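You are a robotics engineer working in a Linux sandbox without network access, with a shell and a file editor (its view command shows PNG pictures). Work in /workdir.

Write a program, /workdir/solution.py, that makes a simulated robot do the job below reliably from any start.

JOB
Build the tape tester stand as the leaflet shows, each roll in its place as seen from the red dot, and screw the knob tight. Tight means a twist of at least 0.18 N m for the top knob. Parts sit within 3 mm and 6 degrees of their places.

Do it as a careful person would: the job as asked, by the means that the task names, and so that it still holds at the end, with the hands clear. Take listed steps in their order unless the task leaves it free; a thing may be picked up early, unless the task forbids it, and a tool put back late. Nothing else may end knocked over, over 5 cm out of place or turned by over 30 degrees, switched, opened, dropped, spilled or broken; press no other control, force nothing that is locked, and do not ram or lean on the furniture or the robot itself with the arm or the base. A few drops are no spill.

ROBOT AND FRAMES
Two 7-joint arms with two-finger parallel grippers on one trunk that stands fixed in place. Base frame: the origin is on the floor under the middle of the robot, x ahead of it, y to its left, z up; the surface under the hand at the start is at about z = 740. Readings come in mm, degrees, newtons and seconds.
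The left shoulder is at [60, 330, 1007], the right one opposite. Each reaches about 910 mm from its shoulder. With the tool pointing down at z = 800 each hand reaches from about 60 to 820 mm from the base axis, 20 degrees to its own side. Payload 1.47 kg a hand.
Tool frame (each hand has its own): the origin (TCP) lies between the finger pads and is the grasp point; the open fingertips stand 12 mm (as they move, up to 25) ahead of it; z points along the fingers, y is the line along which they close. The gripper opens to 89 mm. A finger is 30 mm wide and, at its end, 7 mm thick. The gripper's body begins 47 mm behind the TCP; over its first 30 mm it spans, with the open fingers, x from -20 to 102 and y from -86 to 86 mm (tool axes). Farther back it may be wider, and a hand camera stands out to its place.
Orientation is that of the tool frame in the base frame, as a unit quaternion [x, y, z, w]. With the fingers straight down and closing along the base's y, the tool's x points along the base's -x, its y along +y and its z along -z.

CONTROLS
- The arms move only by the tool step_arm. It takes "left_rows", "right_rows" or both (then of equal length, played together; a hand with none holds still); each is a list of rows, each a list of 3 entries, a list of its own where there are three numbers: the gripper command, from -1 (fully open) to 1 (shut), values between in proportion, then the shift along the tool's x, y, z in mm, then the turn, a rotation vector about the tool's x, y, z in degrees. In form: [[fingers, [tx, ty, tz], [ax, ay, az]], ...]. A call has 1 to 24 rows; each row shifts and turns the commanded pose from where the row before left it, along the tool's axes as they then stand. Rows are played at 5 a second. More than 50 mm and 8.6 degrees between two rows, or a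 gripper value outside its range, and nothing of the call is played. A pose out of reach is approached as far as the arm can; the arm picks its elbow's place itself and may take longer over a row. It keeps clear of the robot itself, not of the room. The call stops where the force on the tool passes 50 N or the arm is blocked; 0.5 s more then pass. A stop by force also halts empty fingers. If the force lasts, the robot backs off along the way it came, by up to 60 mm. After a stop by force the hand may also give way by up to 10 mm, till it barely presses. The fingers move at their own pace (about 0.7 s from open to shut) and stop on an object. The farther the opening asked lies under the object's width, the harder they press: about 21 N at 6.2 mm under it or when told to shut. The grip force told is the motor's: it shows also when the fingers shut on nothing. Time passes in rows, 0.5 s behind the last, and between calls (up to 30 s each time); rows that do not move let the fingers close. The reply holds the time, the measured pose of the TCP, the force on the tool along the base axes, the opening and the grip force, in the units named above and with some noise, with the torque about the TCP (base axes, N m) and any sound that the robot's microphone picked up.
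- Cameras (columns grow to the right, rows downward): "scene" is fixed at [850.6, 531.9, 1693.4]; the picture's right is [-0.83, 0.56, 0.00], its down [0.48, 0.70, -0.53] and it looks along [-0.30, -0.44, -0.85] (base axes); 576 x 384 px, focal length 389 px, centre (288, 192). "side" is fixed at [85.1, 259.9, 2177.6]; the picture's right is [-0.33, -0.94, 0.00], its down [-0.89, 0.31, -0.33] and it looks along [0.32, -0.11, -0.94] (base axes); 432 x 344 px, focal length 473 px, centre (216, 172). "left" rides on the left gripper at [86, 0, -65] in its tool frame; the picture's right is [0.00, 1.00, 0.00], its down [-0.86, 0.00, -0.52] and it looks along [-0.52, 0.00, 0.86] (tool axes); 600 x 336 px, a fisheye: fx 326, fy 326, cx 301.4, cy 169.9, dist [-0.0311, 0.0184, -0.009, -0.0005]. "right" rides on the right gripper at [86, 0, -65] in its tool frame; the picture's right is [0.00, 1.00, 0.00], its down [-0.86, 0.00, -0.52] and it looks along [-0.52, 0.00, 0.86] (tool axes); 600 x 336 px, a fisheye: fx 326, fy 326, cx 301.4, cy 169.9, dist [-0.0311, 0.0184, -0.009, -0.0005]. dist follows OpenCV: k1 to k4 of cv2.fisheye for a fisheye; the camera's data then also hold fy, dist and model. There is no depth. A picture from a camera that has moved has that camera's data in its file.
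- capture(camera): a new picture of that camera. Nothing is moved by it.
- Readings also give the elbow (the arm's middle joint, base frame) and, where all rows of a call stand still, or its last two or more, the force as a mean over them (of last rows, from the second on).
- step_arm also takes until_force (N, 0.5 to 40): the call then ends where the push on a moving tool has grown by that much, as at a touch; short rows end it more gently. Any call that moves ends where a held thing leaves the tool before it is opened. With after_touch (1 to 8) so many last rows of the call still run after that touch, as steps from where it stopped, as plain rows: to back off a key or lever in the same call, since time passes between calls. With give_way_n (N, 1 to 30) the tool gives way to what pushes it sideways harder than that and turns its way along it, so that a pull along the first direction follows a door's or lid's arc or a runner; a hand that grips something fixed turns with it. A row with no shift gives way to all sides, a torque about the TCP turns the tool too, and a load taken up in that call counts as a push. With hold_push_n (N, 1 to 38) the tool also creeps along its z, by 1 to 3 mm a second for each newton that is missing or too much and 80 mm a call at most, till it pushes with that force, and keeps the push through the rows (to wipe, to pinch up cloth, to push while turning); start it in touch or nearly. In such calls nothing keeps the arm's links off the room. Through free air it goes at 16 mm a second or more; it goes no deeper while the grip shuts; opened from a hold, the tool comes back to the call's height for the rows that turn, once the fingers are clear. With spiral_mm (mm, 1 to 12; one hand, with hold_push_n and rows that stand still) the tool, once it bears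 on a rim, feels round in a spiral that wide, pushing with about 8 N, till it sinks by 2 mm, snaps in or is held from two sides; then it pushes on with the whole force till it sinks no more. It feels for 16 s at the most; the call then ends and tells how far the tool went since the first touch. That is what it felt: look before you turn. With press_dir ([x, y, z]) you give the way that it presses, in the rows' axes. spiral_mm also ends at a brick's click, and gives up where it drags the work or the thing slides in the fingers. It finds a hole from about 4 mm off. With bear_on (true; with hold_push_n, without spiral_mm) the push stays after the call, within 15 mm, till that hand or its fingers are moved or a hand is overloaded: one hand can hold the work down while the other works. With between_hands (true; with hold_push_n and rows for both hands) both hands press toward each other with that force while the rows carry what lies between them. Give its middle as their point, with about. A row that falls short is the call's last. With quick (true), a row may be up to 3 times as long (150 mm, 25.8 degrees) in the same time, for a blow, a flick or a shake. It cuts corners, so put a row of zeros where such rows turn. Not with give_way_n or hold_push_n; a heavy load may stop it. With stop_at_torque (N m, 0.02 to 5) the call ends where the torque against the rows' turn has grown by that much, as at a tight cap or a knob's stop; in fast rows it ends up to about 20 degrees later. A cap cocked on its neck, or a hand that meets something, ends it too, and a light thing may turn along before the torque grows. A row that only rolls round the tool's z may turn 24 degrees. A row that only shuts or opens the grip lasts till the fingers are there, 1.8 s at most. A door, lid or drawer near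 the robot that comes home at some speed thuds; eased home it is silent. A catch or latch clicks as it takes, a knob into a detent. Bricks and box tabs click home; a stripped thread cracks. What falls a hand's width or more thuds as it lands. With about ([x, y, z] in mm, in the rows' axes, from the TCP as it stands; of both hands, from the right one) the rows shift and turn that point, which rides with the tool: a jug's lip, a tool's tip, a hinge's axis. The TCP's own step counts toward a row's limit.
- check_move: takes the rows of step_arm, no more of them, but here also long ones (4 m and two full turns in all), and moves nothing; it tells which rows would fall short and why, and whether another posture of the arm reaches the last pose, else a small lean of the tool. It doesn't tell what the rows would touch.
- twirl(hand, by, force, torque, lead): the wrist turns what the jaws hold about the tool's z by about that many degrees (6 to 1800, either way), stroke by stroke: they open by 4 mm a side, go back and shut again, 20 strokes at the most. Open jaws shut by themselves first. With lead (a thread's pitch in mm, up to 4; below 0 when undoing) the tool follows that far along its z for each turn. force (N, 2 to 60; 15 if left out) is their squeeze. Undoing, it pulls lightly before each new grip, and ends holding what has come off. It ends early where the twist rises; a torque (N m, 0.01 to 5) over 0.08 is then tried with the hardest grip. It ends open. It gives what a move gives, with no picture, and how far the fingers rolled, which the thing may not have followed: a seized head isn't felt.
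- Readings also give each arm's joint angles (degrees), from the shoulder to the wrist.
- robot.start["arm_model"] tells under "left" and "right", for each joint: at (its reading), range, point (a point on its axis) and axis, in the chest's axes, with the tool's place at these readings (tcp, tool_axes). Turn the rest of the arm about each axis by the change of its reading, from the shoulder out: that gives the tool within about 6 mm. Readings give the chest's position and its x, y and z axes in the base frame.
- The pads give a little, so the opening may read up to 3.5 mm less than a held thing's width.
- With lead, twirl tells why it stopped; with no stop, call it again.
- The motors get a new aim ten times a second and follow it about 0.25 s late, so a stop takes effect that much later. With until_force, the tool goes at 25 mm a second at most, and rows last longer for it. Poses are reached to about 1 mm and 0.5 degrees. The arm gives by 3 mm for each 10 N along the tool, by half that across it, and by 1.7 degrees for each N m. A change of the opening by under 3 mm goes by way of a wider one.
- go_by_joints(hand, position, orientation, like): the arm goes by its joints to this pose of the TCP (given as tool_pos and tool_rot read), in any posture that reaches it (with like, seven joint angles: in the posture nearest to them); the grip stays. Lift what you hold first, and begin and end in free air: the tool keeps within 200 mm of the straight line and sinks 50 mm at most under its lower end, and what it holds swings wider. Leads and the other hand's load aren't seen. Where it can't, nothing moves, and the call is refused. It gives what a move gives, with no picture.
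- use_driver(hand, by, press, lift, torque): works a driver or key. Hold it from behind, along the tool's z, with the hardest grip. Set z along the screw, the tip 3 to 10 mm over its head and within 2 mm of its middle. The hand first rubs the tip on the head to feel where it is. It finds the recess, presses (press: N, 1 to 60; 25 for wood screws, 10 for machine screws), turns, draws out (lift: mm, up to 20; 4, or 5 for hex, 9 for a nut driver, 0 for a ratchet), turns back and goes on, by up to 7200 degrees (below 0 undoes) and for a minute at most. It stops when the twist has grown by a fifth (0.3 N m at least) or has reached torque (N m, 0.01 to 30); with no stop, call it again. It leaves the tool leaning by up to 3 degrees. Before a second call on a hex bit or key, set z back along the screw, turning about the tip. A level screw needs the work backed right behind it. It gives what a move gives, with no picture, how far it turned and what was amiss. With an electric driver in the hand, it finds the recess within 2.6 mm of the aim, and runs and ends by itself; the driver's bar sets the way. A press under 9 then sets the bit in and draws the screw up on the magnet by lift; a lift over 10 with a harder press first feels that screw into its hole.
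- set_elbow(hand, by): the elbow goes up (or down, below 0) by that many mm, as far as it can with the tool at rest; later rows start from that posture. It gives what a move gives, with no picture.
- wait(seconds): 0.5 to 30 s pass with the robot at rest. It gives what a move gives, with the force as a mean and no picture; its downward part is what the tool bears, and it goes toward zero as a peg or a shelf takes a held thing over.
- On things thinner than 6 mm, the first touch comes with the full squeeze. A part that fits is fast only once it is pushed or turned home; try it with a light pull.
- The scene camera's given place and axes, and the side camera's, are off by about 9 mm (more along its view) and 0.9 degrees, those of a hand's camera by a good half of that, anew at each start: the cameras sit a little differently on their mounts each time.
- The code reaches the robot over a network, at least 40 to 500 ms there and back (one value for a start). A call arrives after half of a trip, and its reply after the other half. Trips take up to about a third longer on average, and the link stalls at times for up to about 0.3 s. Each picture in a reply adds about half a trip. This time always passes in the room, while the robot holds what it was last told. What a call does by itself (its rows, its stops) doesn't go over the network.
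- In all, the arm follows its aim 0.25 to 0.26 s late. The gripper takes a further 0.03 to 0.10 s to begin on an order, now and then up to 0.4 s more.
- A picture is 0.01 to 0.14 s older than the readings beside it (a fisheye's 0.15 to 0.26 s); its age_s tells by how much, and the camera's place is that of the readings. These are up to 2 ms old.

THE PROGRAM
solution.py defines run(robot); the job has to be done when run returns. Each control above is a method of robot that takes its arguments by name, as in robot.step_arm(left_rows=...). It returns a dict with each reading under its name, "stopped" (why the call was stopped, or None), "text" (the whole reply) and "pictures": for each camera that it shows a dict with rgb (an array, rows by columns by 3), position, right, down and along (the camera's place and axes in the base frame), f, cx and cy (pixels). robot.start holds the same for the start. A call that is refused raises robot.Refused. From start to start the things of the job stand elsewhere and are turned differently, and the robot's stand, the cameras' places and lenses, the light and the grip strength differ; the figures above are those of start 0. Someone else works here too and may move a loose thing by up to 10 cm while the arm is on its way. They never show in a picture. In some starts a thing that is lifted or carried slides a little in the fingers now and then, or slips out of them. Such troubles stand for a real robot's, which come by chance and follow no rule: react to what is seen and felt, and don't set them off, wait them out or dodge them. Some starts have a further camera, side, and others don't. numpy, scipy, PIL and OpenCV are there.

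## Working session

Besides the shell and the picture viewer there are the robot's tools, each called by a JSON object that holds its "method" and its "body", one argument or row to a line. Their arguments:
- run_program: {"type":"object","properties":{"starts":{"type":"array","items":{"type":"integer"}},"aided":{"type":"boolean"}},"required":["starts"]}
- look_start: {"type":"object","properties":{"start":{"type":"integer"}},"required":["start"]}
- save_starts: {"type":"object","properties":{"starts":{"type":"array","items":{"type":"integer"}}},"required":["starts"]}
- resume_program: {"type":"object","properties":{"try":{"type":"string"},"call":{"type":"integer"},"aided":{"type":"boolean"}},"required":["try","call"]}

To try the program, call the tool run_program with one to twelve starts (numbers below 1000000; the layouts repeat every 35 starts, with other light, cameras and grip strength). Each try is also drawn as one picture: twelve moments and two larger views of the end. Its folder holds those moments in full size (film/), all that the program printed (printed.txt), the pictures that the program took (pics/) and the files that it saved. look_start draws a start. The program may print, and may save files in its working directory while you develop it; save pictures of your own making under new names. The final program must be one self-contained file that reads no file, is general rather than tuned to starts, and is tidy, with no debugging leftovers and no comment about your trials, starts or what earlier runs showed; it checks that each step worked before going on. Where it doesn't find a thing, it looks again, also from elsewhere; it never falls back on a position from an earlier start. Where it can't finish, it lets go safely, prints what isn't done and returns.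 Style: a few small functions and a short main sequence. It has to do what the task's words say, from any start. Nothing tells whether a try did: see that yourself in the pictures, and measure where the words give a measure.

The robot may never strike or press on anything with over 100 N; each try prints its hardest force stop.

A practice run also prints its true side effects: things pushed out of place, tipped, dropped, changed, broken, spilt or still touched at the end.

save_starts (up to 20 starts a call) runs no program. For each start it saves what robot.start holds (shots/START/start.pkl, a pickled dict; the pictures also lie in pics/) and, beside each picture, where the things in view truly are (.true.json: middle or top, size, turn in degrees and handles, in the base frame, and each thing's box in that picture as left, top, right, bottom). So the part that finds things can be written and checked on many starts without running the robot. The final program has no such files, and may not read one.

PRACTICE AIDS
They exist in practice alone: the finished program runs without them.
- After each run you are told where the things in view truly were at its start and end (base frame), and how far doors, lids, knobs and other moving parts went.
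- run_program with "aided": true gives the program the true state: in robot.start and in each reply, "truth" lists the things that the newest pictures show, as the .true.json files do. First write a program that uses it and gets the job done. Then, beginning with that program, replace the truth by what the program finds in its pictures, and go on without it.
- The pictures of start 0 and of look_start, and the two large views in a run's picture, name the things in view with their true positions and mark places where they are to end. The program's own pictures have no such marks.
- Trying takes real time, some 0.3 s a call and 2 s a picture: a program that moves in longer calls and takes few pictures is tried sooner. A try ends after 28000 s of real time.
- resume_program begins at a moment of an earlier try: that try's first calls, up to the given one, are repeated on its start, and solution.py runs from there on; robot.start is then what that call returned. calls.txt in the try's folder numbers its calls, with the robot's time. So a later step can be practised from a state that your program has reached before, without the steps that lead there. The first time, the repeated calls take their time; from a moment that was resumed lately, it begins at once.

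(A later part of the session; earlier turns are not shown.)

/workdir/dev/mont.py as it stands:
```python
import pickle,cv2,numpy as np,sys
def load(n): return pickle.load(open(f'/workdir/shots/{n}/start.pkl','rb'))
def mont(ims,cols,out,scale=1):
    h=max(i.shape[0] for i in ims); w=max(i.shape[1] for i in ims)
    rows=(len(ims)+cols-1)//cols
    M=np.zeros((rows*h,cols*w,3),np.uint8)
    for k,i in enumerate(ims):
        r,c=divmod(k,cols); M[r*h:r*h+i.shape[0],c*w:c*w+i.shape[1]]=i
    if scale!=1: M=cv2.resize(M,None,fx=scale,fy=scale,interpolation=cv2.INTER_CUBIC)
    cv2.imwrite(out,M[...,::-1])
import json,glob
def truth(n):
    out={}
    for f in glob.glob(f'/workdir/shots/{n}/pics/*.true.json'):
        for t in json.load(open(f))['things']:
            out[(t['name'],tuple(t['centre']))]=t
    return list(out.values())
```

View /workdir/view/a.png

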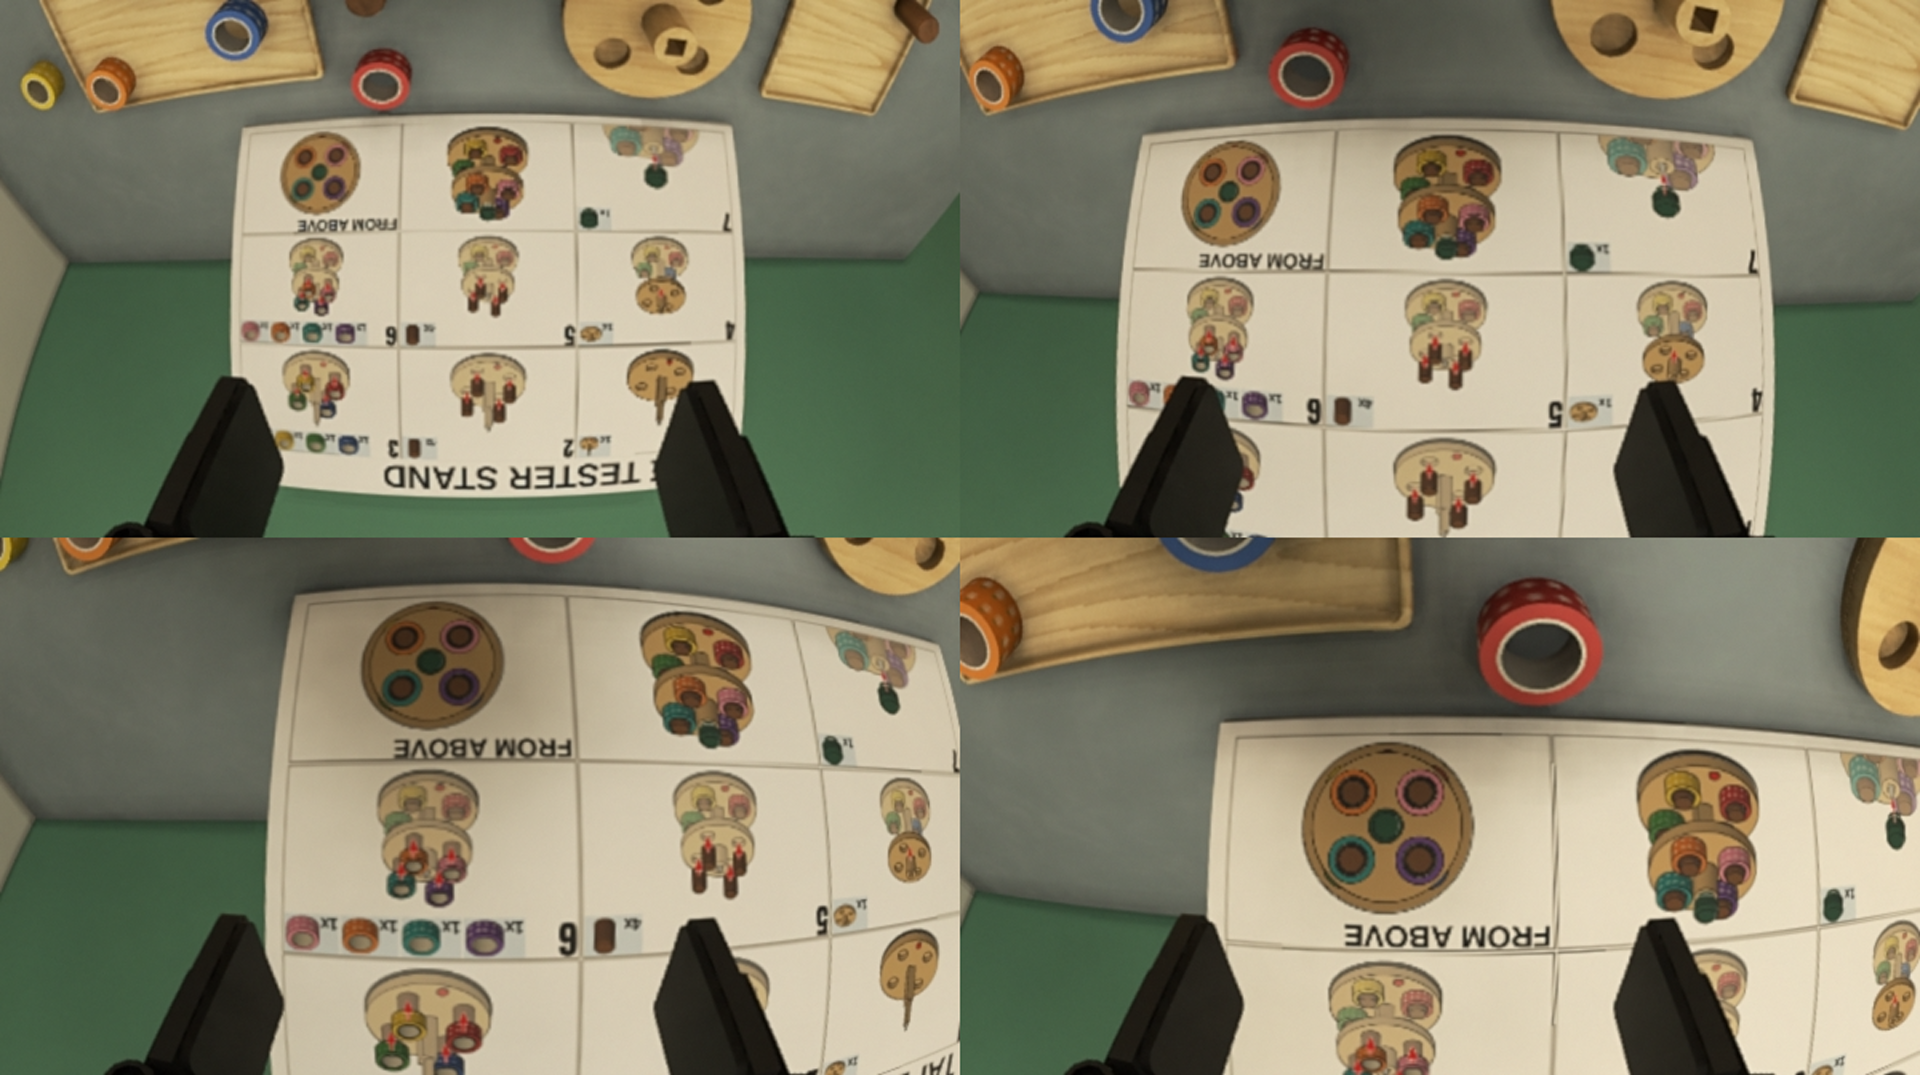

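View /workdir/view/b.png

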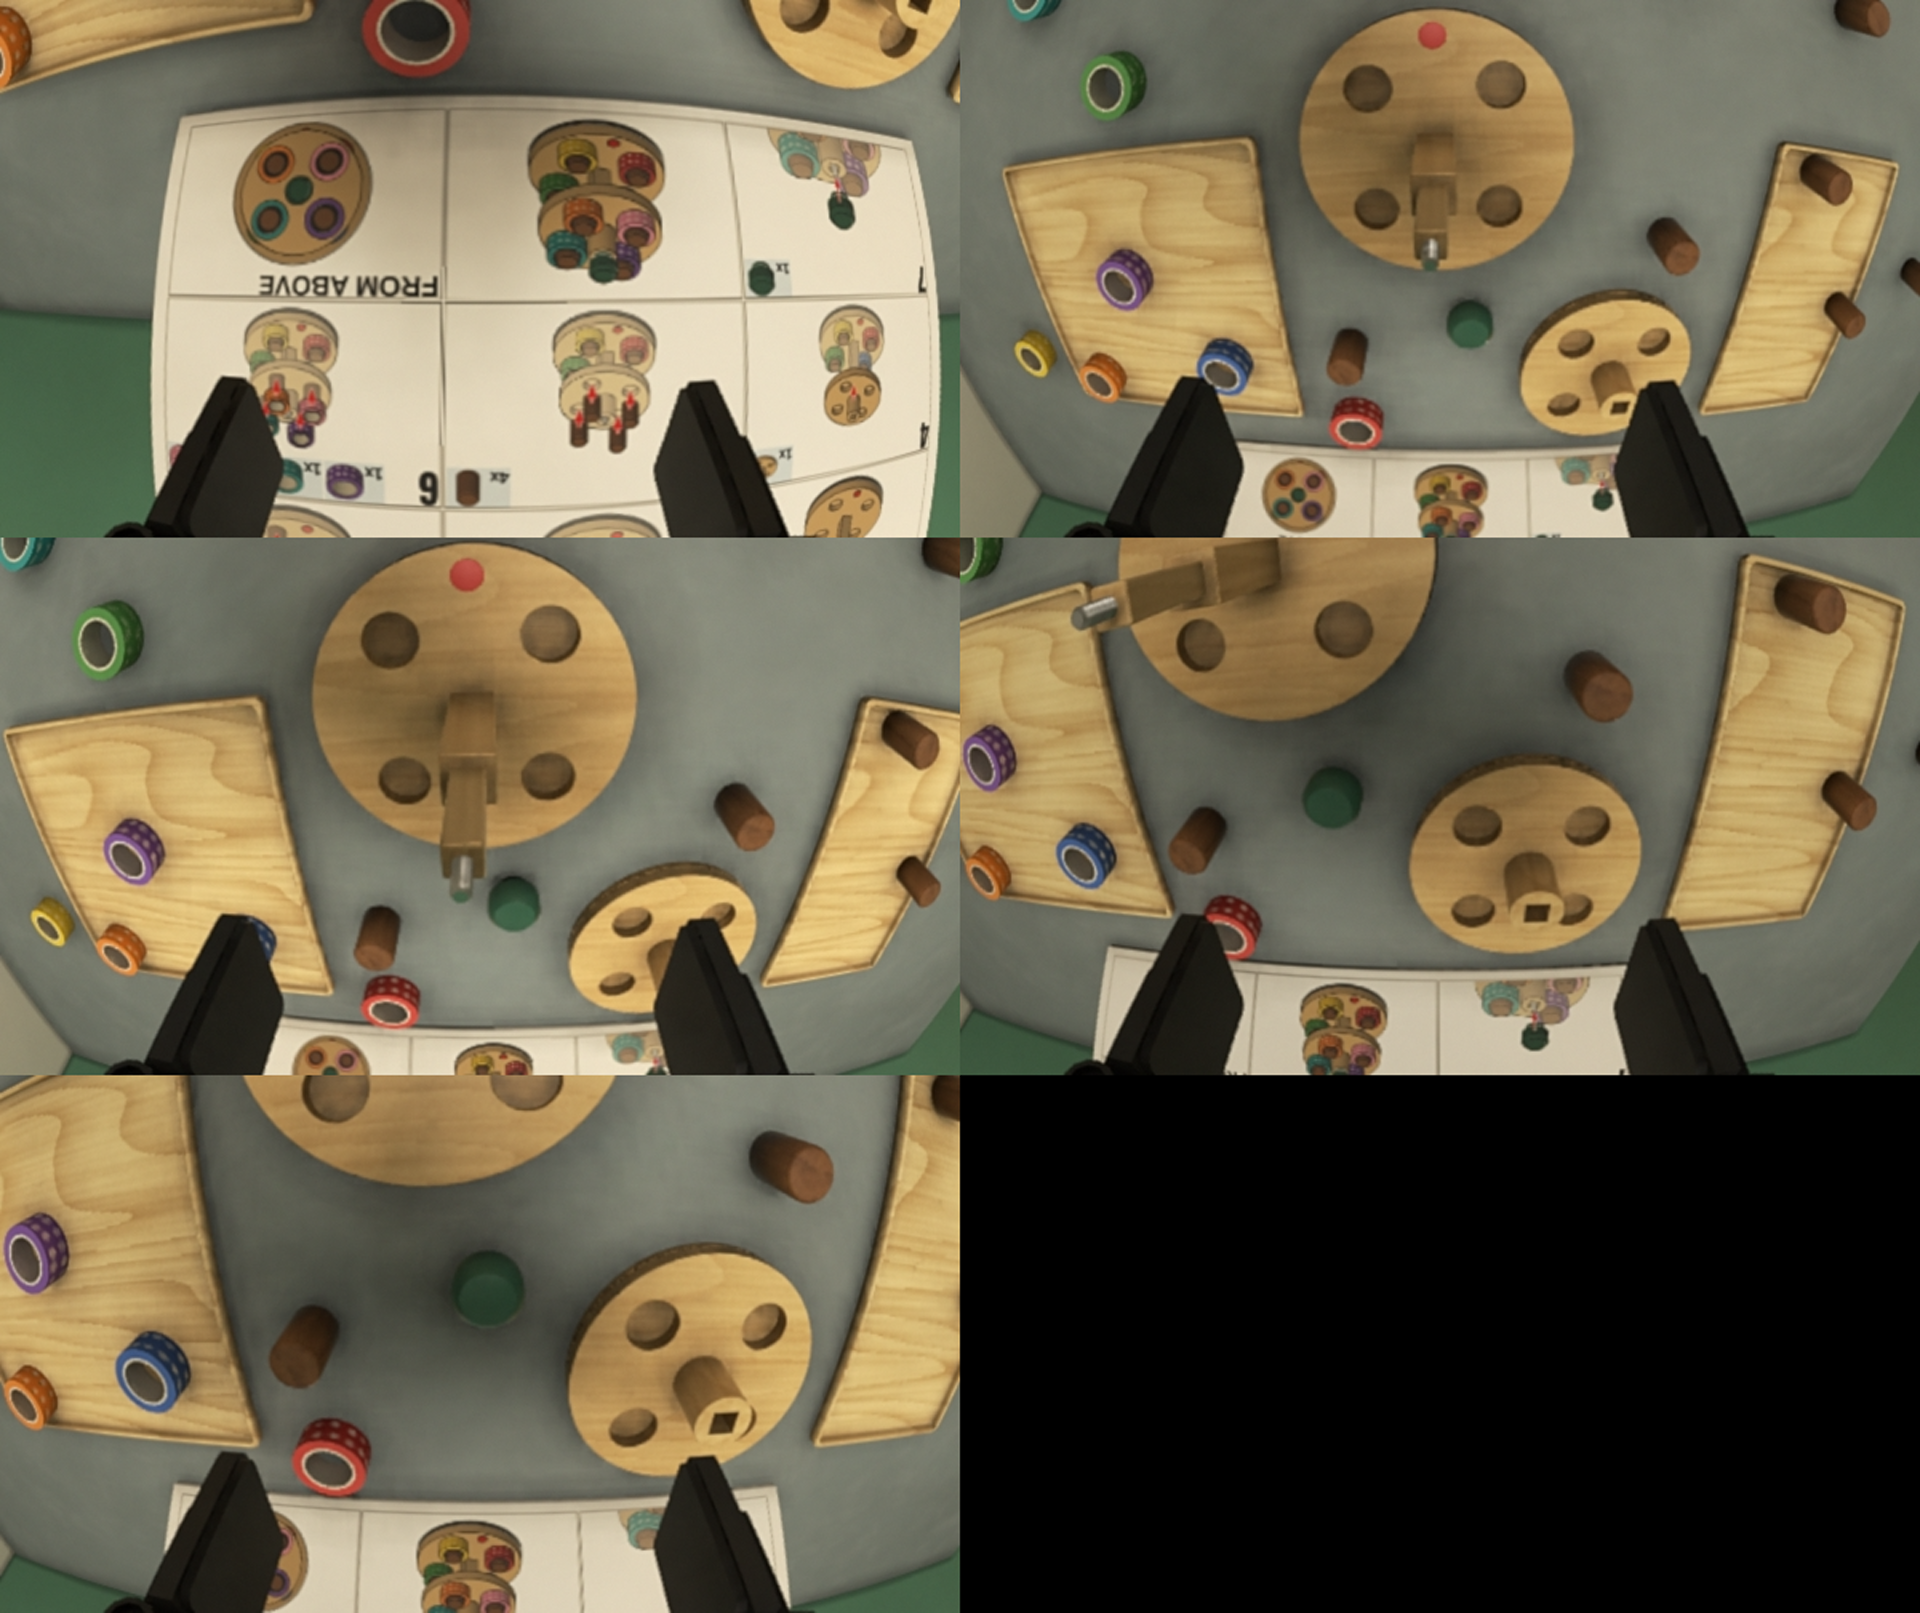

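```bash
cd /workdir; python3 - <<'E'
import sys; sys.path.insert(0,'dev')
from mont import *
for i in range(35):
    T=truth(i)
    o=[]
    for t in T:
        c=np.array(t['centre'][:2]); dl=np.linalg.norm(c-[60,330]); dr=np.linalg.norm(c-[60,-330])
        if min(dl,dr)>690 or 'foot' in t['name']: o.append(f"{t['name'][:4]}{c.astype(int).tolist()} L{dl:.0f} R{dr:.0f}")
    print(i,'; '.join(o))
# leaflet crops
ims=[]
for i in range(35):
    s=load(i); p=s['pictures']['side']
    im=p['rgb']; hsv=cv2.cvtColor(im,cv2.COLOR_RGB2HSV)
    T=[t for t in truth(i) if 'shelf' in t['name']][0]
    c=np.array([T['centre'][0]+170,T['centre'][1]-125,850.])
    best=None
    for cam in ('side','scene'):
        p=s['pictures'][cam]
        u,v=np.meshgrid(np.linspace(260,-260,390),np.linspace(230,-210,330))
        P=c+u[...,None]*[0,1,0]+v[...,None]*np.array([.6,0,.8])
        d=P-p['position']; z=d@p['along']
        mx=(d@p['right']/z*p['f']+p['cx']).astype('f4'); my=(d@p['down']/z*p['f']+p['cy']).astype('f4')
        sc=np.abs(np.gradient(mx,axis=0)*np.gradient(my,axis=1)-np.gradient(mx,axis=1)*np.gradient(my,axis=0)).mean()
        if best is None or sc>best[0]: best=(sc,cv2.remap(p['rgb'],mx,my,cv2.INTER_CUBIC))
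    ims.append(best[1])
mont(ims[:20],5,'view/a.png'); mont(ims[20:],5,'view/b.png')
E
```

```text
0 test[523, 44] L544 R595; red [756, -23] L780 R761
1 test[504, 101] L500 R619; yell[759, 99] L736 R820; wood[891, 440] L838 R1133; blue[839, -145] L912 R801
2 test[609, 55] L614 R671; wood[879, 402] L822 R1098; roun[759, 164] L718 R856; pink[864, -323] L1036 R804; wood[771, 397] L714 R1017; teal[774, -19] L795 R779
3 test[559, 105] L547 R662; red [832, -186] L929 R785; wood[747, 510] L710 R1085; oran[733, 26] L738 R761; wood[834, 358] L775 R1036
4 test[500, -26] L566 R535; roun[709, 80] L695 R768; wood[780, 399] L723 R1025; oran[851, -305] L1014 R791; wood[812, 233] L758 R939
5 test[508, 109] L500 R627; oran[724, -52] L766 R720
6 test[586, -27] L636 R607; gree[760, -360] L983 R701; wood[705, -31] L739 R711; blue[757, -267] L918 R700; roun[755, 88] L736 R811; wood[769, 232] L716 R905; wood[904, 223] L851 R1009
7 test[559, -45] L624 R575; oran[832, -321] L1010 R772
8 test[440, 124] L432 R592; wood[778, 425] L724 R1042; blue[714, 15] L726 R739; wood[807, 317] L747 R988
9 test[417, 107] L421 R564; wood[725, 113] L700 R799
10 test[536, -2] L580 R578; red [726, -60] L772 R719; wood[810, 292] L751 R974
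11 test[454, 12] L506 R522; gree[710, -11] L734 R724
12 test[469, 187] L433 R659; gree[703, -79] L762 R690
13 test[546, 25] L574 R602; wood[795, -20] L814 R798; blue[777, -320] L968 R717; roun[739, 115] L712 R812; wood[846, 388] L788 R1065; wood[761, 416] L706 R1024; teal[752, -228] L889 R699
14 test[505, -22] L567 R541; red [761, -301] L943 R702; blue[771, -376] L1002 R712; roun[734, 87] L716 R793; oran[758, -211] L883 R708; wood[762, 263] L705 R919
15 test[405, 11] L470 R485; wood[742, 0] L758 R758; teal[670, 5] L691 R696
16 test[508, -100] L621 R504; blue[738, -93] L799 R718; roun[699, 25] L708 R731; wood[863, 230] L809 R979
17 test[495, 165] L465 R659
18 test[504, -31] L572 R535; yell[766, -338] L972 R706; roun[741, 59] L733 R784; wood[846, 289] L787 R1000; pink[775, -212] L897 R725; oran[737, -473] L1050 R692; wood[905, 140] L866 R967
19 test[518, 21] L552 R577; wood[781, -24] L803 R783; wood[774, 238] L720 R912; pink[749, -290] L927 R690; wood[862, 178] L816 R949
20 test[554, -12] L601 R588; wood[813, 205] L763 R924
21 test[498, 10] L542 R554; red [796, -352] L1003 R736
22 test[582, 3] L616 R619; wood[925, 319] L865 R1081; wood[765, 446] L714 R1048; blue[809, -403] L1048 R753; roun[749, 125] L719 R826; oran[764, 8] L774 R781; teal[736, -74] L788 R723
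23 test[530, -59] L610 R543; wood[832, 226] L779 R951; wood[815, 343] L755 R1011; roun[702, 77] L690 R760; oran[800, -320] L985 R740
24 test[533, 109] L522 R645; roun[757, 184] L712 R866; wood[860, 331] L800 R1038; oran[723, -9] L745 R737; teal[734, -170] L839 R693
25 test[548, 106] L537 R654; wood[816, 503] L776 R1125; yell[721, -90] L783 R703; gree[822, -192] L924 R774; wood[856, 412] L800 R1088
26 test[421, -23] L505 R474; wood[796, 259] L739 R943
27 test[594, -104] L688 R580; wood[865, 198] L816 R963; gree[773, -424] L1038 R719; roun[749, 25] L753 R775
28 test[502, -19] L563 R540; yell[718, -27] L749 R724; oran[851, -300] L1011 R792
29 test[422, 19] L477 R503; gree[738, 9] L750 R758; wood[851, 300] L792 R1011
30 test[530, -4] L577 R572; wood[874, 324] L814 R1044; yell[745, -65] L791 R734; wood[790, 383] L732 R1020; oran[808, -290] L972 R749
31 test[477, -26] L548 R516; wood[883, 186] L836 R971; roun[699, 25] L708 R731; wood[801, 142] L764 R879
32 test[609, 5] L638 R643; blue[732, -22] L759 R739; roun[749, 125] L719 R826; pink[755, -239] L898 R701; wood[752, 265] L695 R913
33 test[453, -45] L543 R485; wood[819, 239] L764 R949; wood[799, 299] L740 R970; roun[703, 78] L691 R762; pink[815, -300] L983 R756; wood[745, -105] L811 R721
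34 test[485, 200] L444 R679; wood[808, 314] L748 R987; wood[822, 376] L763 R1039; wood[871, 307] L811 R1031
```

View /workdir/view/a.png

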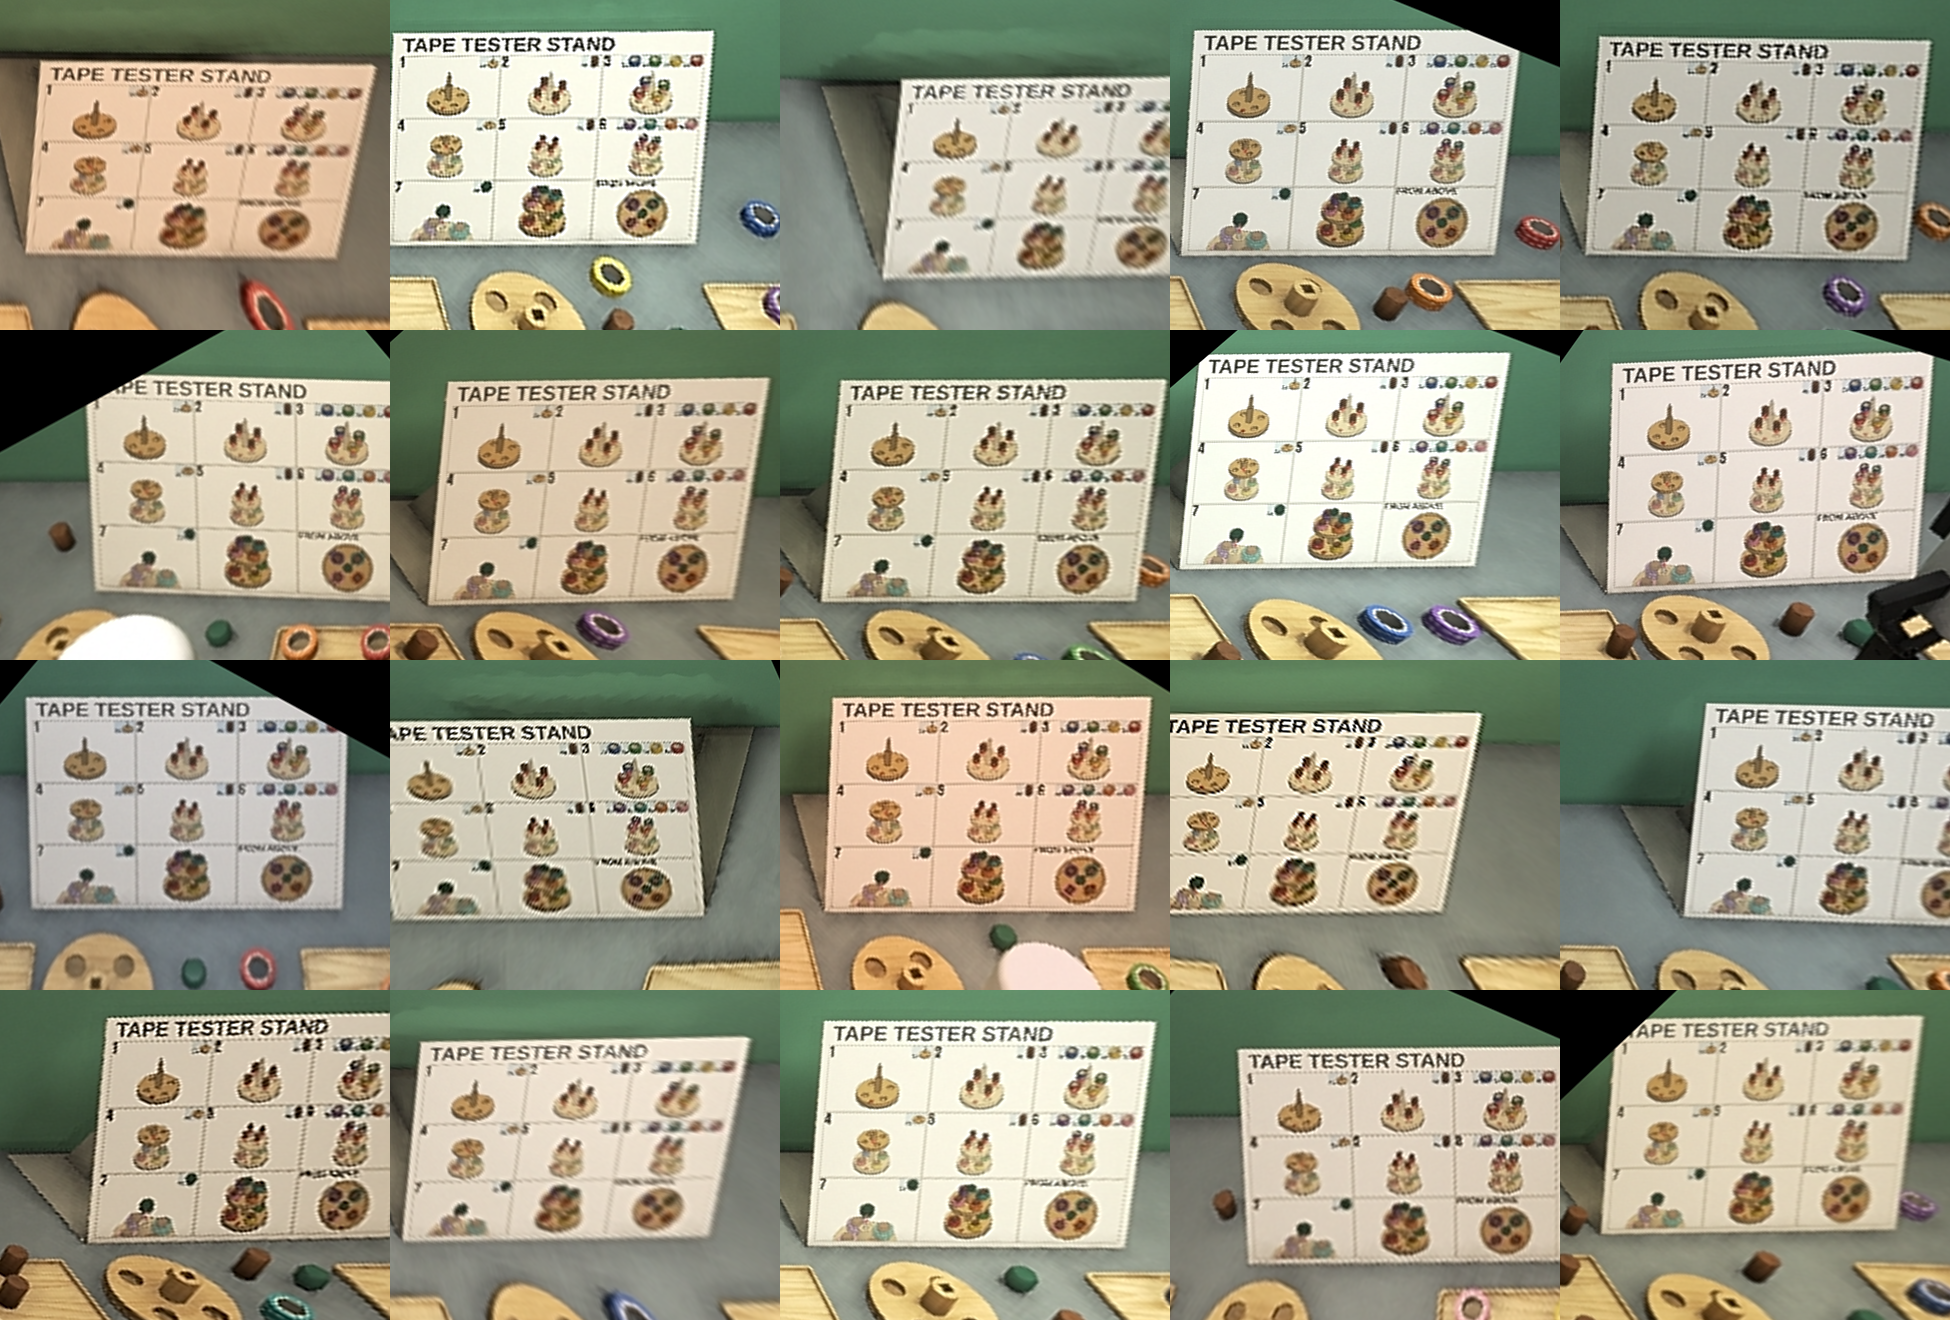

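```bash
cd /workdir; python3 - <<'E'
import sys; sys.path.insert(0,'dev')
from mont import *
S=pickle.load(open('runs/004_start0/shots.pkl','rb'))
for s in S[3:4]+S[-1:]:
    print(type(s['truth']))
    for t in s['truth']: print(t)
names=set()
for i in range(35):
    for t in truth(i): names.add(t['name'])
print(names)
im=cv2.imread('view/b.png'); cv2.imwrite('view/b.png',cv2.resize(im,None,fx=.8,fy=.8,interpolation=cv2.INTER_AREA))
E
ls -la --time-style=full-iso runs/004_start0 runs/003_start0 dev
```

```text
<class 'list'>
{'name': 'tester stand foot', 'centre': [523.0, 44.0, 817.0], 'size': [156.0, 156.0, 155.0], 'yaw': -88.0, 'tilt': 0, 'foot_top_z': [740.0, 895.0]}
{'name': 'wooden peg', 'centre': [527.0, 314.0, 763.0], 'size': [26.0, 26.0, 38.0], 'yaw': -164.0, 'tilt': 0, 'foot_top_z': [744.0, 782.0]}
{'name': 'red tester roll', 'centre': [756.0, -23.0, 750.0], 'size': [43.0, 43.0, 20.0], 'yaw': 89.0, 'tilt': 0, 'foot_top_z': [740.0, 760.0]}
{'name': 'wooden peg', 'centre': [644.0, 390.0, 763.0], 'size': [26.0, 26.0, 38.0], 'yaw': -135.0, 'tilt': 0, 'foot_top_z': [744.0, 782.0]}
{'name': 'yellow tester roll', 'centre': [704.0, -351.0, 750.0], 'size': [43.0, 43.0, 20.0], 'yaw': 175.0, 'tilt': 0, 'foot_top_z': [740.0, 760.0]}
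{'name': 'wooden peg', 'centre': [406.0, 326.0, 759.0], 'size': [26.0, 26.0, 38.0], 'yaw': 48.0, 'tilt': 0, 'foot_top_z': [740.0, 778.0]}
{'name': 'green tester roll', 'centre': [471.0, -166.0, 750.0], 'size': [43.0, 43.0, 20.0], 'yaw': -62.0, 'tilt': 0, 'foot_top_z': [740.0, 760.0]}
{'name': 'wooden peg', 'centre': [585.0, 199.0, 759.0], 'size': [26.0, 26.0, 38.0], 'yaw': -97.0, 'tilt': 0, 'foot_top_z': [740.0, 778.0]}
{'name': 'blue tester roll', 'centre': [696.0, -124.0, 754.0], 'size': [43.0, 43.0, 20.0], 'yaw': 29.0, 'tilt': 0, 'foot_top_z': [744.0, 764.0]}
{'name': 'round shelf', 'centre': [699.0, 175.0, 765.0], 'size': [135.0, 135.0, 51.0], 'yaw': -90.0, 'tilt': 0, 'foot_top_z': [740.0, 791.0]}
{'name': 'wooden peg', 'centre': [390.0, 82.0, 759.0], 'size': [26.0, 26.0, 38.0], 'yaw': 165.0, 'tilt': 0, 'foot_top_z': [740.0, 778.0]}
{'name': 'pink tester roll', 'centre': [380.0, -57.0, 750.0], 'size': [43.0, 43.0, 20.0], 'yaw': -41.0, 'tilt': 0, 'foot_top_z': [740.0, 760.0]}
{'name': 'wooden peg', 'centre': [403.0, 185.0, 759.0], 'size': [26.0, 26.0, 38.0], 'yaw': -131.0, 'tilt': 0, 'foot_top_z': [740.0, 778.0]}
{'name': 'orange tester roll', 'centre': [721.0, -262.0, 754.0], 'size': [43.0, 43.0, 20.0], 'yaw': -111.0, 'tilt': 0, 'foot_top_z': [744.0, 764.0]}
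{'name': 'wooden peg', 'centre': [676.0, -20.0, 759.0], 'size': [26.0, 26.0, 38.0], 'yaw': 32.0, 'tilt': 0, 'foot_top_z': [740.0, 778.0]}
{'name': 'teal tester roll', 'centre': [390.0, -228.0, 750.0], 'size': [43.0, 43.0, 20.0], 'yaw': 129.0, 'tilt': 0, 'foot_top_z': [740.0, 760.0]}
<class 'list'>
{'name': 'tester stand foot', 'centre': [523.0, 44.0, 817.0], 'size': [156.0, 156.0, 155.0], 'yaw': -88.0, 'tilt': 0, 'foot_top_z': [740.0, 895.0]}
{'name': 'wooden peg', 'centre': [527.0, 314.0, 763.0], 'size': [26.0, 26.0, 38.0], 'yaw': -164.0, 'tilt': 0, 'foot_top_z': [744.0, 782.0]}
{'name': 'red tester roll', 'centre': [756.0, -23.0, 750.0], 'size': [43.0, 43.0, 20.0], 'yaw': 89.0, 'tilt': 0, 'foot_top_z': [740.0, 760.0]}
{'name': 'wooden peg', 'centre': [644.0, 390.0, 763.0], 'size': [26.0, 26.0, 38.0], 'yaw': -135.0, 'tilt': 0, 'foot_top_z': [744.0, 782.0]}
{'name': 'yellow tester roll', 'centre': [704.0, -351.0, 750.0], 'size': [43.0, 43.0, 20.0], 'yaw': 175.0, 'tilt': 0, 'foot_top_z': [740.0, 760.0]}
{'name': 'wooden peg', 'centre': [406.0, 326.0, 759.0], 'size': [26.0, 26.0, 38.0], 'yaw': 48.0, 'tilt': 0, 'foot_top_z': [740.0, 778.0]}
{'name': 'green tester roll', 'centre': [471.0, -166.0, 750.0], 'size': [43.0, 43.0, 20.0], 'yaw': -62.0, 'tilt': 0, 'foot_top_z': [740.0, 760.0]}
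{'name': 'wooden peg', 'centre': [585.0, 199.0, 759.0], 'size': [26.0, 26.0, 38.0], 'yaw': -97.0, 'tilt': 0, 'foot_top_z': [740.0, 778.0]}
{'name': 'blue tester roll', 'centre': [696.0, -124.0, 754.0], 'size': [43.0, 43.0, 20.0], 'yaw': 29.0, 'tilt': 0, 'foot_top_z': [744.0, 764.0]}
{'name': 'round shelf', 'centre': [699.0, 175.0, 765.0], 'size': [135.0, 135.0, 51.0], 'yaw': -90.0, 'tilt': 0, 'foot_top_z': [740.0, 791.0]}
{'name': 'wooden peg', 'centre': [390.0, 82.0, 759.0], 'size': [26.0, 26.0, 38.0], 'yaw': 165.0, 'tilt': 0, 'foot_top_z': [740.0, 778.0]}
{'name': 'pink tester roll', 'centre': [380.0, -57.0, 750.0], 'size': [43.0, 43.0, 20.0], 'yaw': -41.0, 'tilt': 0, 'foot_top_z': [740.0, 760.0]}
{'name': 'wooden peg', 'centre': [403.0, 185.0, 759.0], 'size': [26.0, 26.0, 38.0], 'yaw': -131.0, 'tilt': 0, 'foot_top_z': [740.0, 778.0]}
{'name': 'orange tester roll', 'centre': [721.0, -262.0, 754.0], 'size': [43.0, 43.0, 20.0], 'yaw': -111.0, 'tilt': 0, 'foot_top_z': [744.0, 764.0]}
{'name': 'wooden peg', 'centre': [676.0, -20.0, 759.0], 'size': [26.0, 26.0, 38.0], 'yaw': 32.0, 'tilt': 0, 'foot_top_z': [740.0, 778.0]}
{'name': 'teal tester roll', 'centre': [390.0, -228.0, 750.0], 'size': [43.0, 43.0, 20.0], 'yaw': 129.0, 'tilt': 0, 'foot_top_z': [740.0, 760.0]}
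{'pink tester roll', 'orange tester roll', 'round shelf', 'tester stand foot', 'yellow tester roll', 'red tester roll', 'teal tester roll', 'wooden peg', 'green tester roll', 'blue tester roll'}
dev:
total 16
drwxr-xr-x 2 agent agent 4096 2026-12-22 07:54:51.270540846 +0000 .
drwxr-xr-x 8 agent agent 4096 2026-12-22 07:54:30.466402414 +0000 ..
-rw-r--r-- 1 agent agent 1779 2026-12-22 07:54:51.270540846 +0000 explore1.py
-rw-r--r-- 1 agent agent  739 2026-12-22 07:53:51.831763424 +0000 mont.py

runs/003_start0:
total 976
drwxr-xr-x 4 agent agent   4096 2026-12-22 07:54:41.166401934 +0000 .
drwxr-xr-x 4 agent agent   4096 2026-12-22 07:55:13.266400492 +0000 ..
-rw-r--r-- 1 agent agent     63 1970-01-01 00:00:00.000000000 +0000 calls.txt
drwxr-xr-x 2 agent agent   4096 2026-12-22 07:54:41.158401934 +0000 film
-rw-r--r-- 1 agent agent 969225 1970-01-01 00:00:00.000000000 +0000 film.png
drwxr-xr-x 2 agent agent   4096 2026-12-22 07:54:35.769347372 +0000 pics
-rw-r--r-- 1 agent agent   1556 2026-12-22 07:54:35.778402176 +0000 printed.txt
-rw-r--r-- 1 agent agent   1797 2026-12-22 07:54:30.474688174 +0000 solution.py

runs/004_start0:
total 8412
drwxr-xr-x 4 agent agent    4096 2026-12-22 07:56:08.570398009 +0000 .
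drwxr-xr-x 4 agent agent    4096 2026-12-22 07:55:13.266400492 +0000 ..
-rw-r--r-- 1 agent agent     665 1970-01-01 00:00:00.000000000 +0000 calls.txt
drwxr-xr-x 2 agent agent    4096 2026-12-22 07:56:08.562398009 +0000 film
-rw-r--r-- 1 agent agent 1290091 1970-01-01 00:00:00.000000000 +0000 film.png
drwxr-xr-x 2 agent agent    4096 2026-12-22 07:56:00.959352944 +0000 pics
-rw-r--r-- 1 agent agent    2643 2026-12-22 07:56:00.966398350 +0000 printed.txt
-rw-r--r-- 1 agent agent 7291785 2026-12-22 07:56:00.978398350 +0000 shots.pkl
-rw-r--r-- 1 agent agent    1779 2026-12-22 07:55:13.273859199 +0000 solution.py
```

View /workdir/view/b.png

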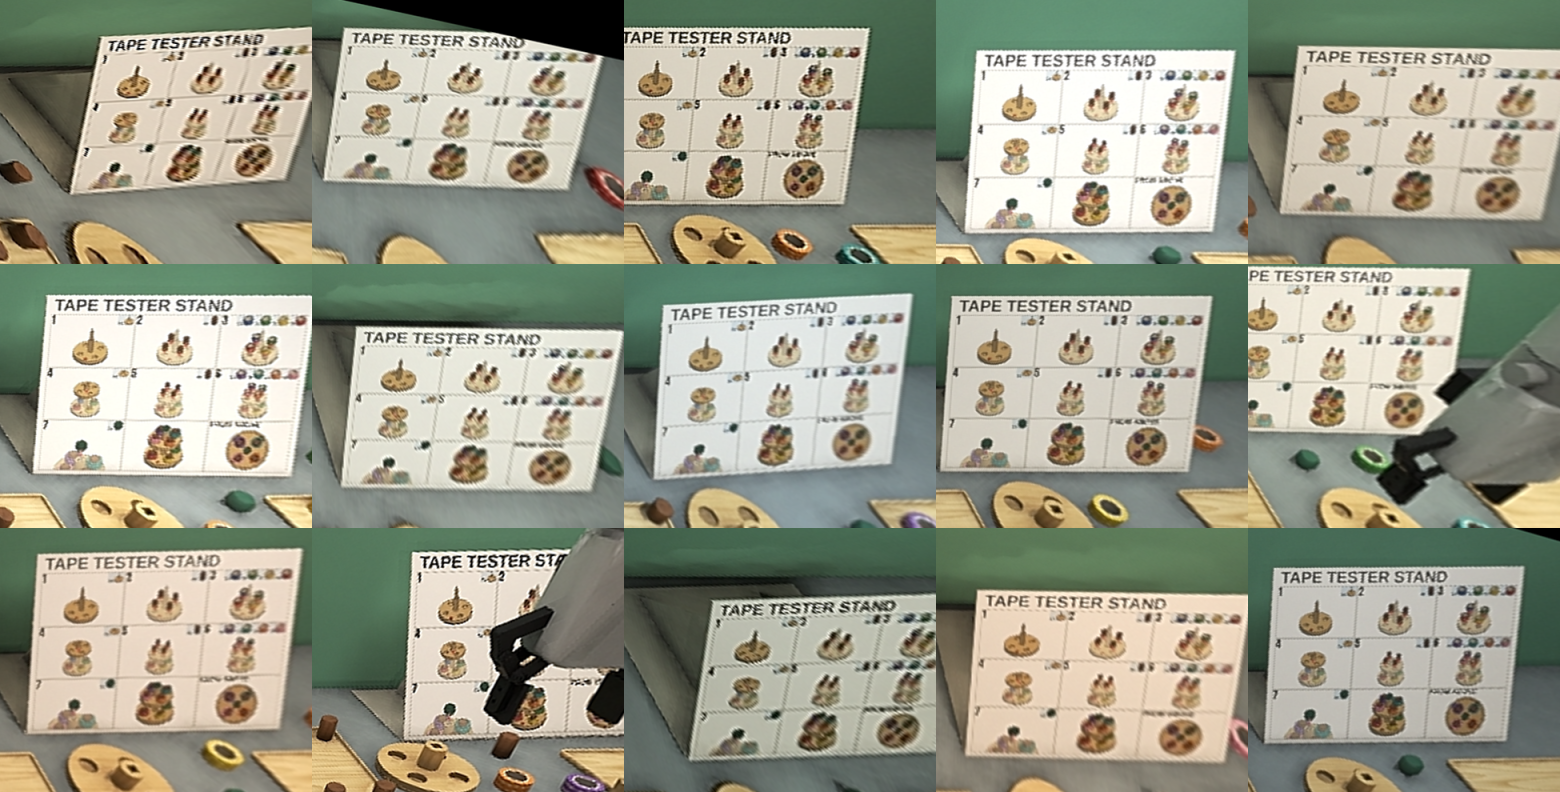

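```bash
cd /workdir; python3 - <<'E'
import sys; sys.path.insert(0,'dev')
from mont import *
S=pickle.load(open('runs/004_start0/shots.pkl','rb'))
a=S[2]['pictures']['right']['rgb'][::-1,::-1][0:310,20:440]
b=S[3]['pictures']['right']['rgb'][::-1,::-1][60:230,20:440]
mont([np.vstack([a,b])],1,'view/a.png',3.2)
E
```

```text
(no output)
```

View /workdir/view/a.png

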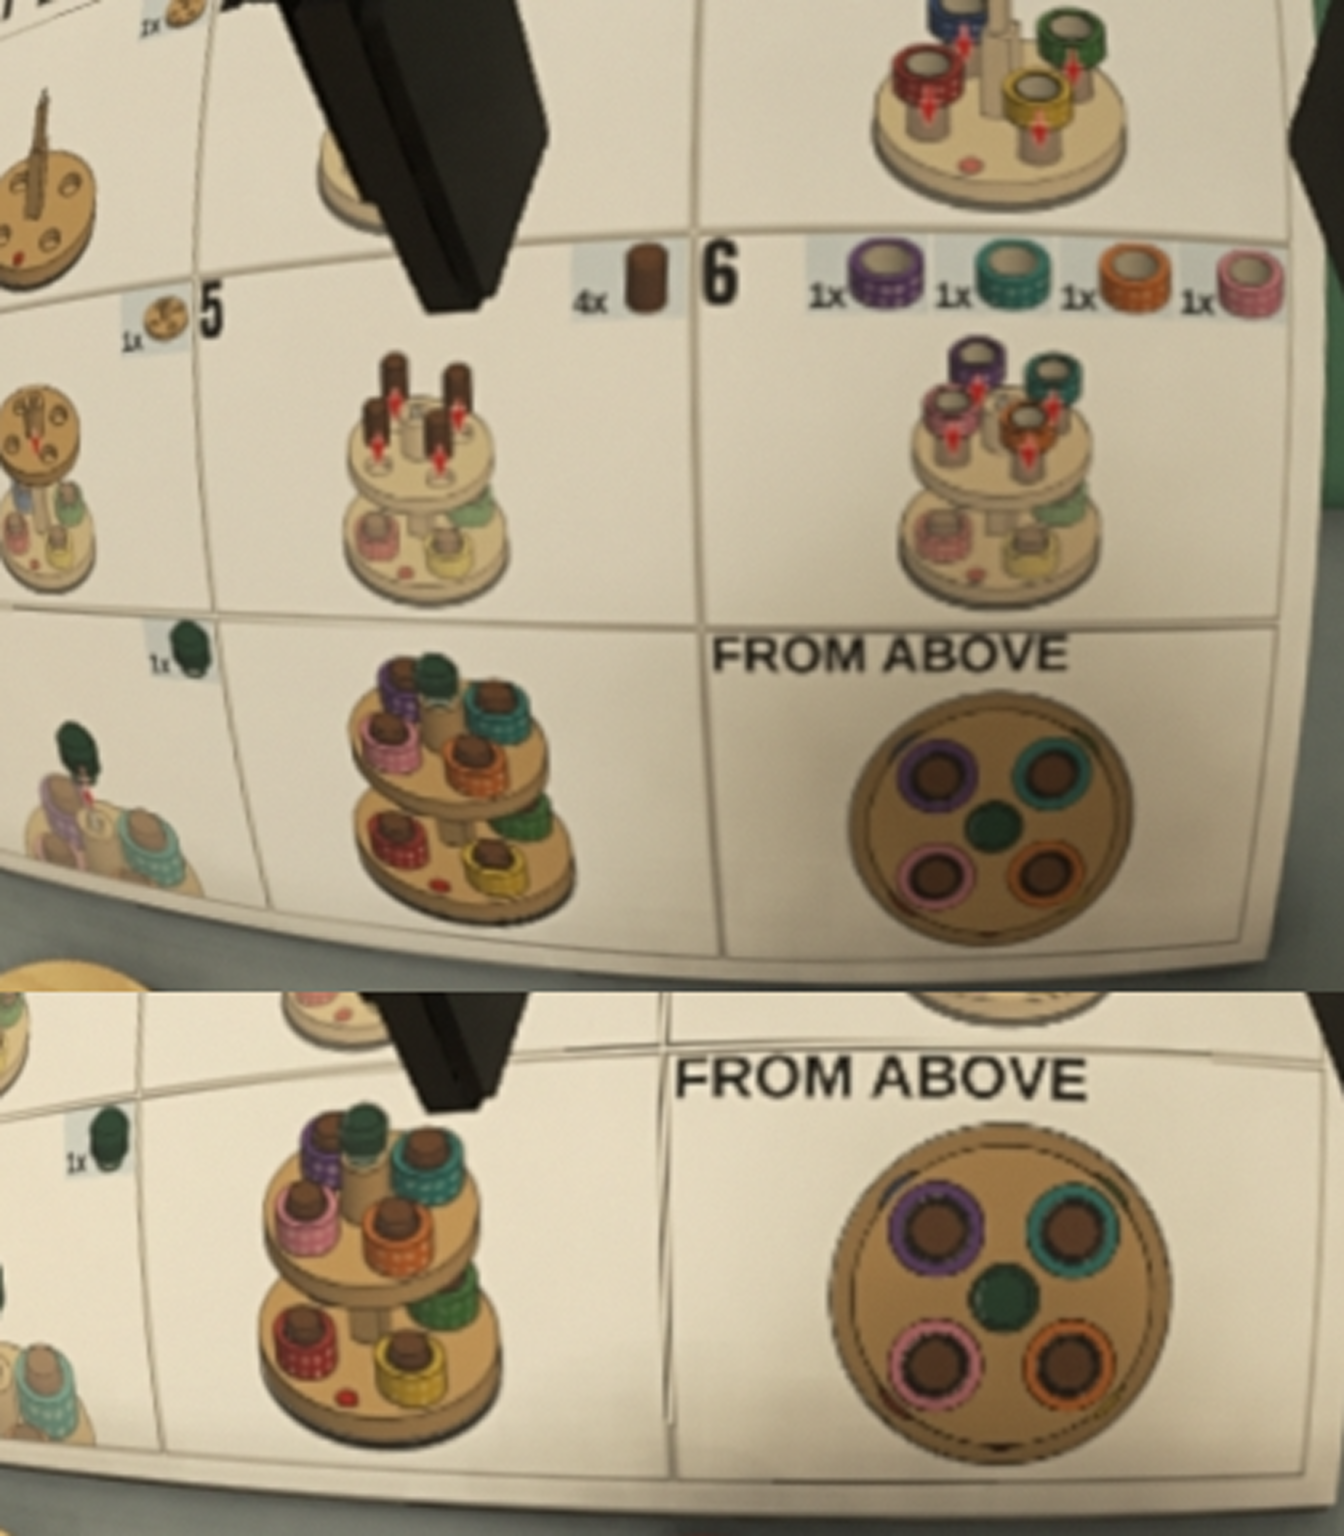

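```bash
cd /workdir; cat > dev/lib0.py <<'E'
import numpy as np, pickle
from scipy.spatial.transform import Rotation as Rot
np.set_printoptions(suppress=True,precision=2,linewidth=200)
def att(yaw=0,lean=0):
    return Rot.from_euler('ZYX',[yaw,-lean,180],degrees=True)
class Arm:
    def __init__(s,robot,side):
        s.robot=robot;s.side=side;s.g=-1;s.sg=1 if side=='left' else -1;s.take(robot.start)
    def take(s,r):
        s.r=r;s.p=np.array(r[s.side+'_tool_pos']);s.R=Rot.from_quat(r[s.side+'_tool_rot'])
        y,l,_=s.R.as_euler('ZYX',degrees=True)
        az=np.degrees(np.arctan2(s.p[1]-330*s.sg,s.p[0]-60))
        g=az+s.sg*r[s.side+'_joint angles'][6]
        s.yaw=y+360*round((g-y)/360);s.lean=-l
        s.F=np.array(r[s.side+'_force']);s.w=r[s.side+'_width']
        return r
    def step(s,rows,**kw): return s.take(s.robot.step_arm(**{s.side+'_rows':rows},**kw))
    def go(s,p,yaw=None,lean=None,v=45,hold=0,**kw):
        yaw=s.yaw if yaw is None else yaw; lean=s.lean if lean is None else lean
        p=np.array(p,float);d=p-s.p
        n=int(max(1,np.ceil(np.linalg.norm(d)/v),np.ceil(np.hypot(yaw-s.yaw,lean-s.lean)/8)))
        rows=[];Rc=s.R
        for i in range(1,n+1):
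            Rn=att(s.yaw+(yaw-s.yaw)*i/n,s.lean+(lean-s.lean)*i/n)
            rows.append([s.g,Rc.inv().apply(d/n).tolist(),(Rc.inv()*Rn).as_rotvec(degrees=True).tolist()]);Rc=Rn
        rows+=[[s.g,[0,0,0],[0,0,0]]]*hold
        for i in range(0,len(rows),24):
            r=s.step(rows[i:i+24],**kw)
            if r['stopped']: break
        print(s.side,'go',p,round(yaw,1),round(lean,1),'err',s.p-p,(s.R.inv()*att(yaw,lean)).as_rotvec(degrees=True),r['stopped'],r['time_s'],'F',s.F,'w',s.w,r[s.side+'_joint angles'])
        return r
    def grip(s,w):
        s.g=1-2*w/89
        r=s.step([[s.g,[0,0,0],[0,0,0]]]);print(s.side,'grip',w,s.w,r[s.side+'_grasp_force'],s.F,r['time_s']);return r
OUT=[]
def shot(a,tag='',cam=None):
    r=a.take(a.robot.wait(seconds=0.5))
    c=a.robot.capture(camera=cam or a.side)
    OUT.append(dict(tag=tag,pic=c['pictures'][cam or a.side],r={k:v for k,v in r.items() if k not in('pictures','text')},side=a.side))
    pickle.dump(OUT,open('shots.pkl','wb'))
    return OUT[-1]['pic']
E
cat > dev/explore2.py <<'E'
def run(robot):
    L=Arm(robot,'left');R=Arm(robot,'right')
    L.go([450,300,1050],-20,0)
    for k in range(3):
        L.go([450,300,1050],-20,0)
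    for k in range(3):
        L.take(robot.wait(seconds=0.5));print(L.p)
    for k in range(3):
        L.step([[-1,[0,0,0],[0,0,0]]]);print('zero',L.p)
    for k in range(6):
        L.step([[-1,[0.3,0,0],[0,0,0]]]);print('0.3',L.p)
    for k in range(6):
        L.step([[-1,[0,10*(-1)**k,0],[0,0,0]]]);print('10',L.p)
    R.go([400,-330,1050],30,0)
    for yaw,lean,z in ((-150,0,950),(-90,0,950),(-20,0,950),(60,0,950),(120,0,950),(-20,20,930),(-20,-20,960)):
        L.go([523,44,z],yaw,lean);shot(L,'foot')
    L.go([590,110,950],-120,0);L.go([590,110,850],-120,0);shot(L,'shelf')
    L.go([590,110,950],-120,0)
    L.go([690,175,850],-90,0);shot(L,'shelf')
    L.go([690,175,850],0,10);shot(L,'shelf')
    L.go([690,175,850],90,0);shot(L,'shelf')
    L.go([560,230,920],90,0)
    L.go([450,230,980],90,40)
    R.go([450,0,1000],0,0);R.go([450,0,930],0,0)
    for w in (89,45,26,0):
        R.grip(w)
        for y in (0,90) if w!=89 else (0,45,90,135,180):
            R.go([450,0,930],y,0);shot(L,'hand')
E
cat dev/lib0.py dev/explore2.py > solution.py
```

```text
(no output)
```

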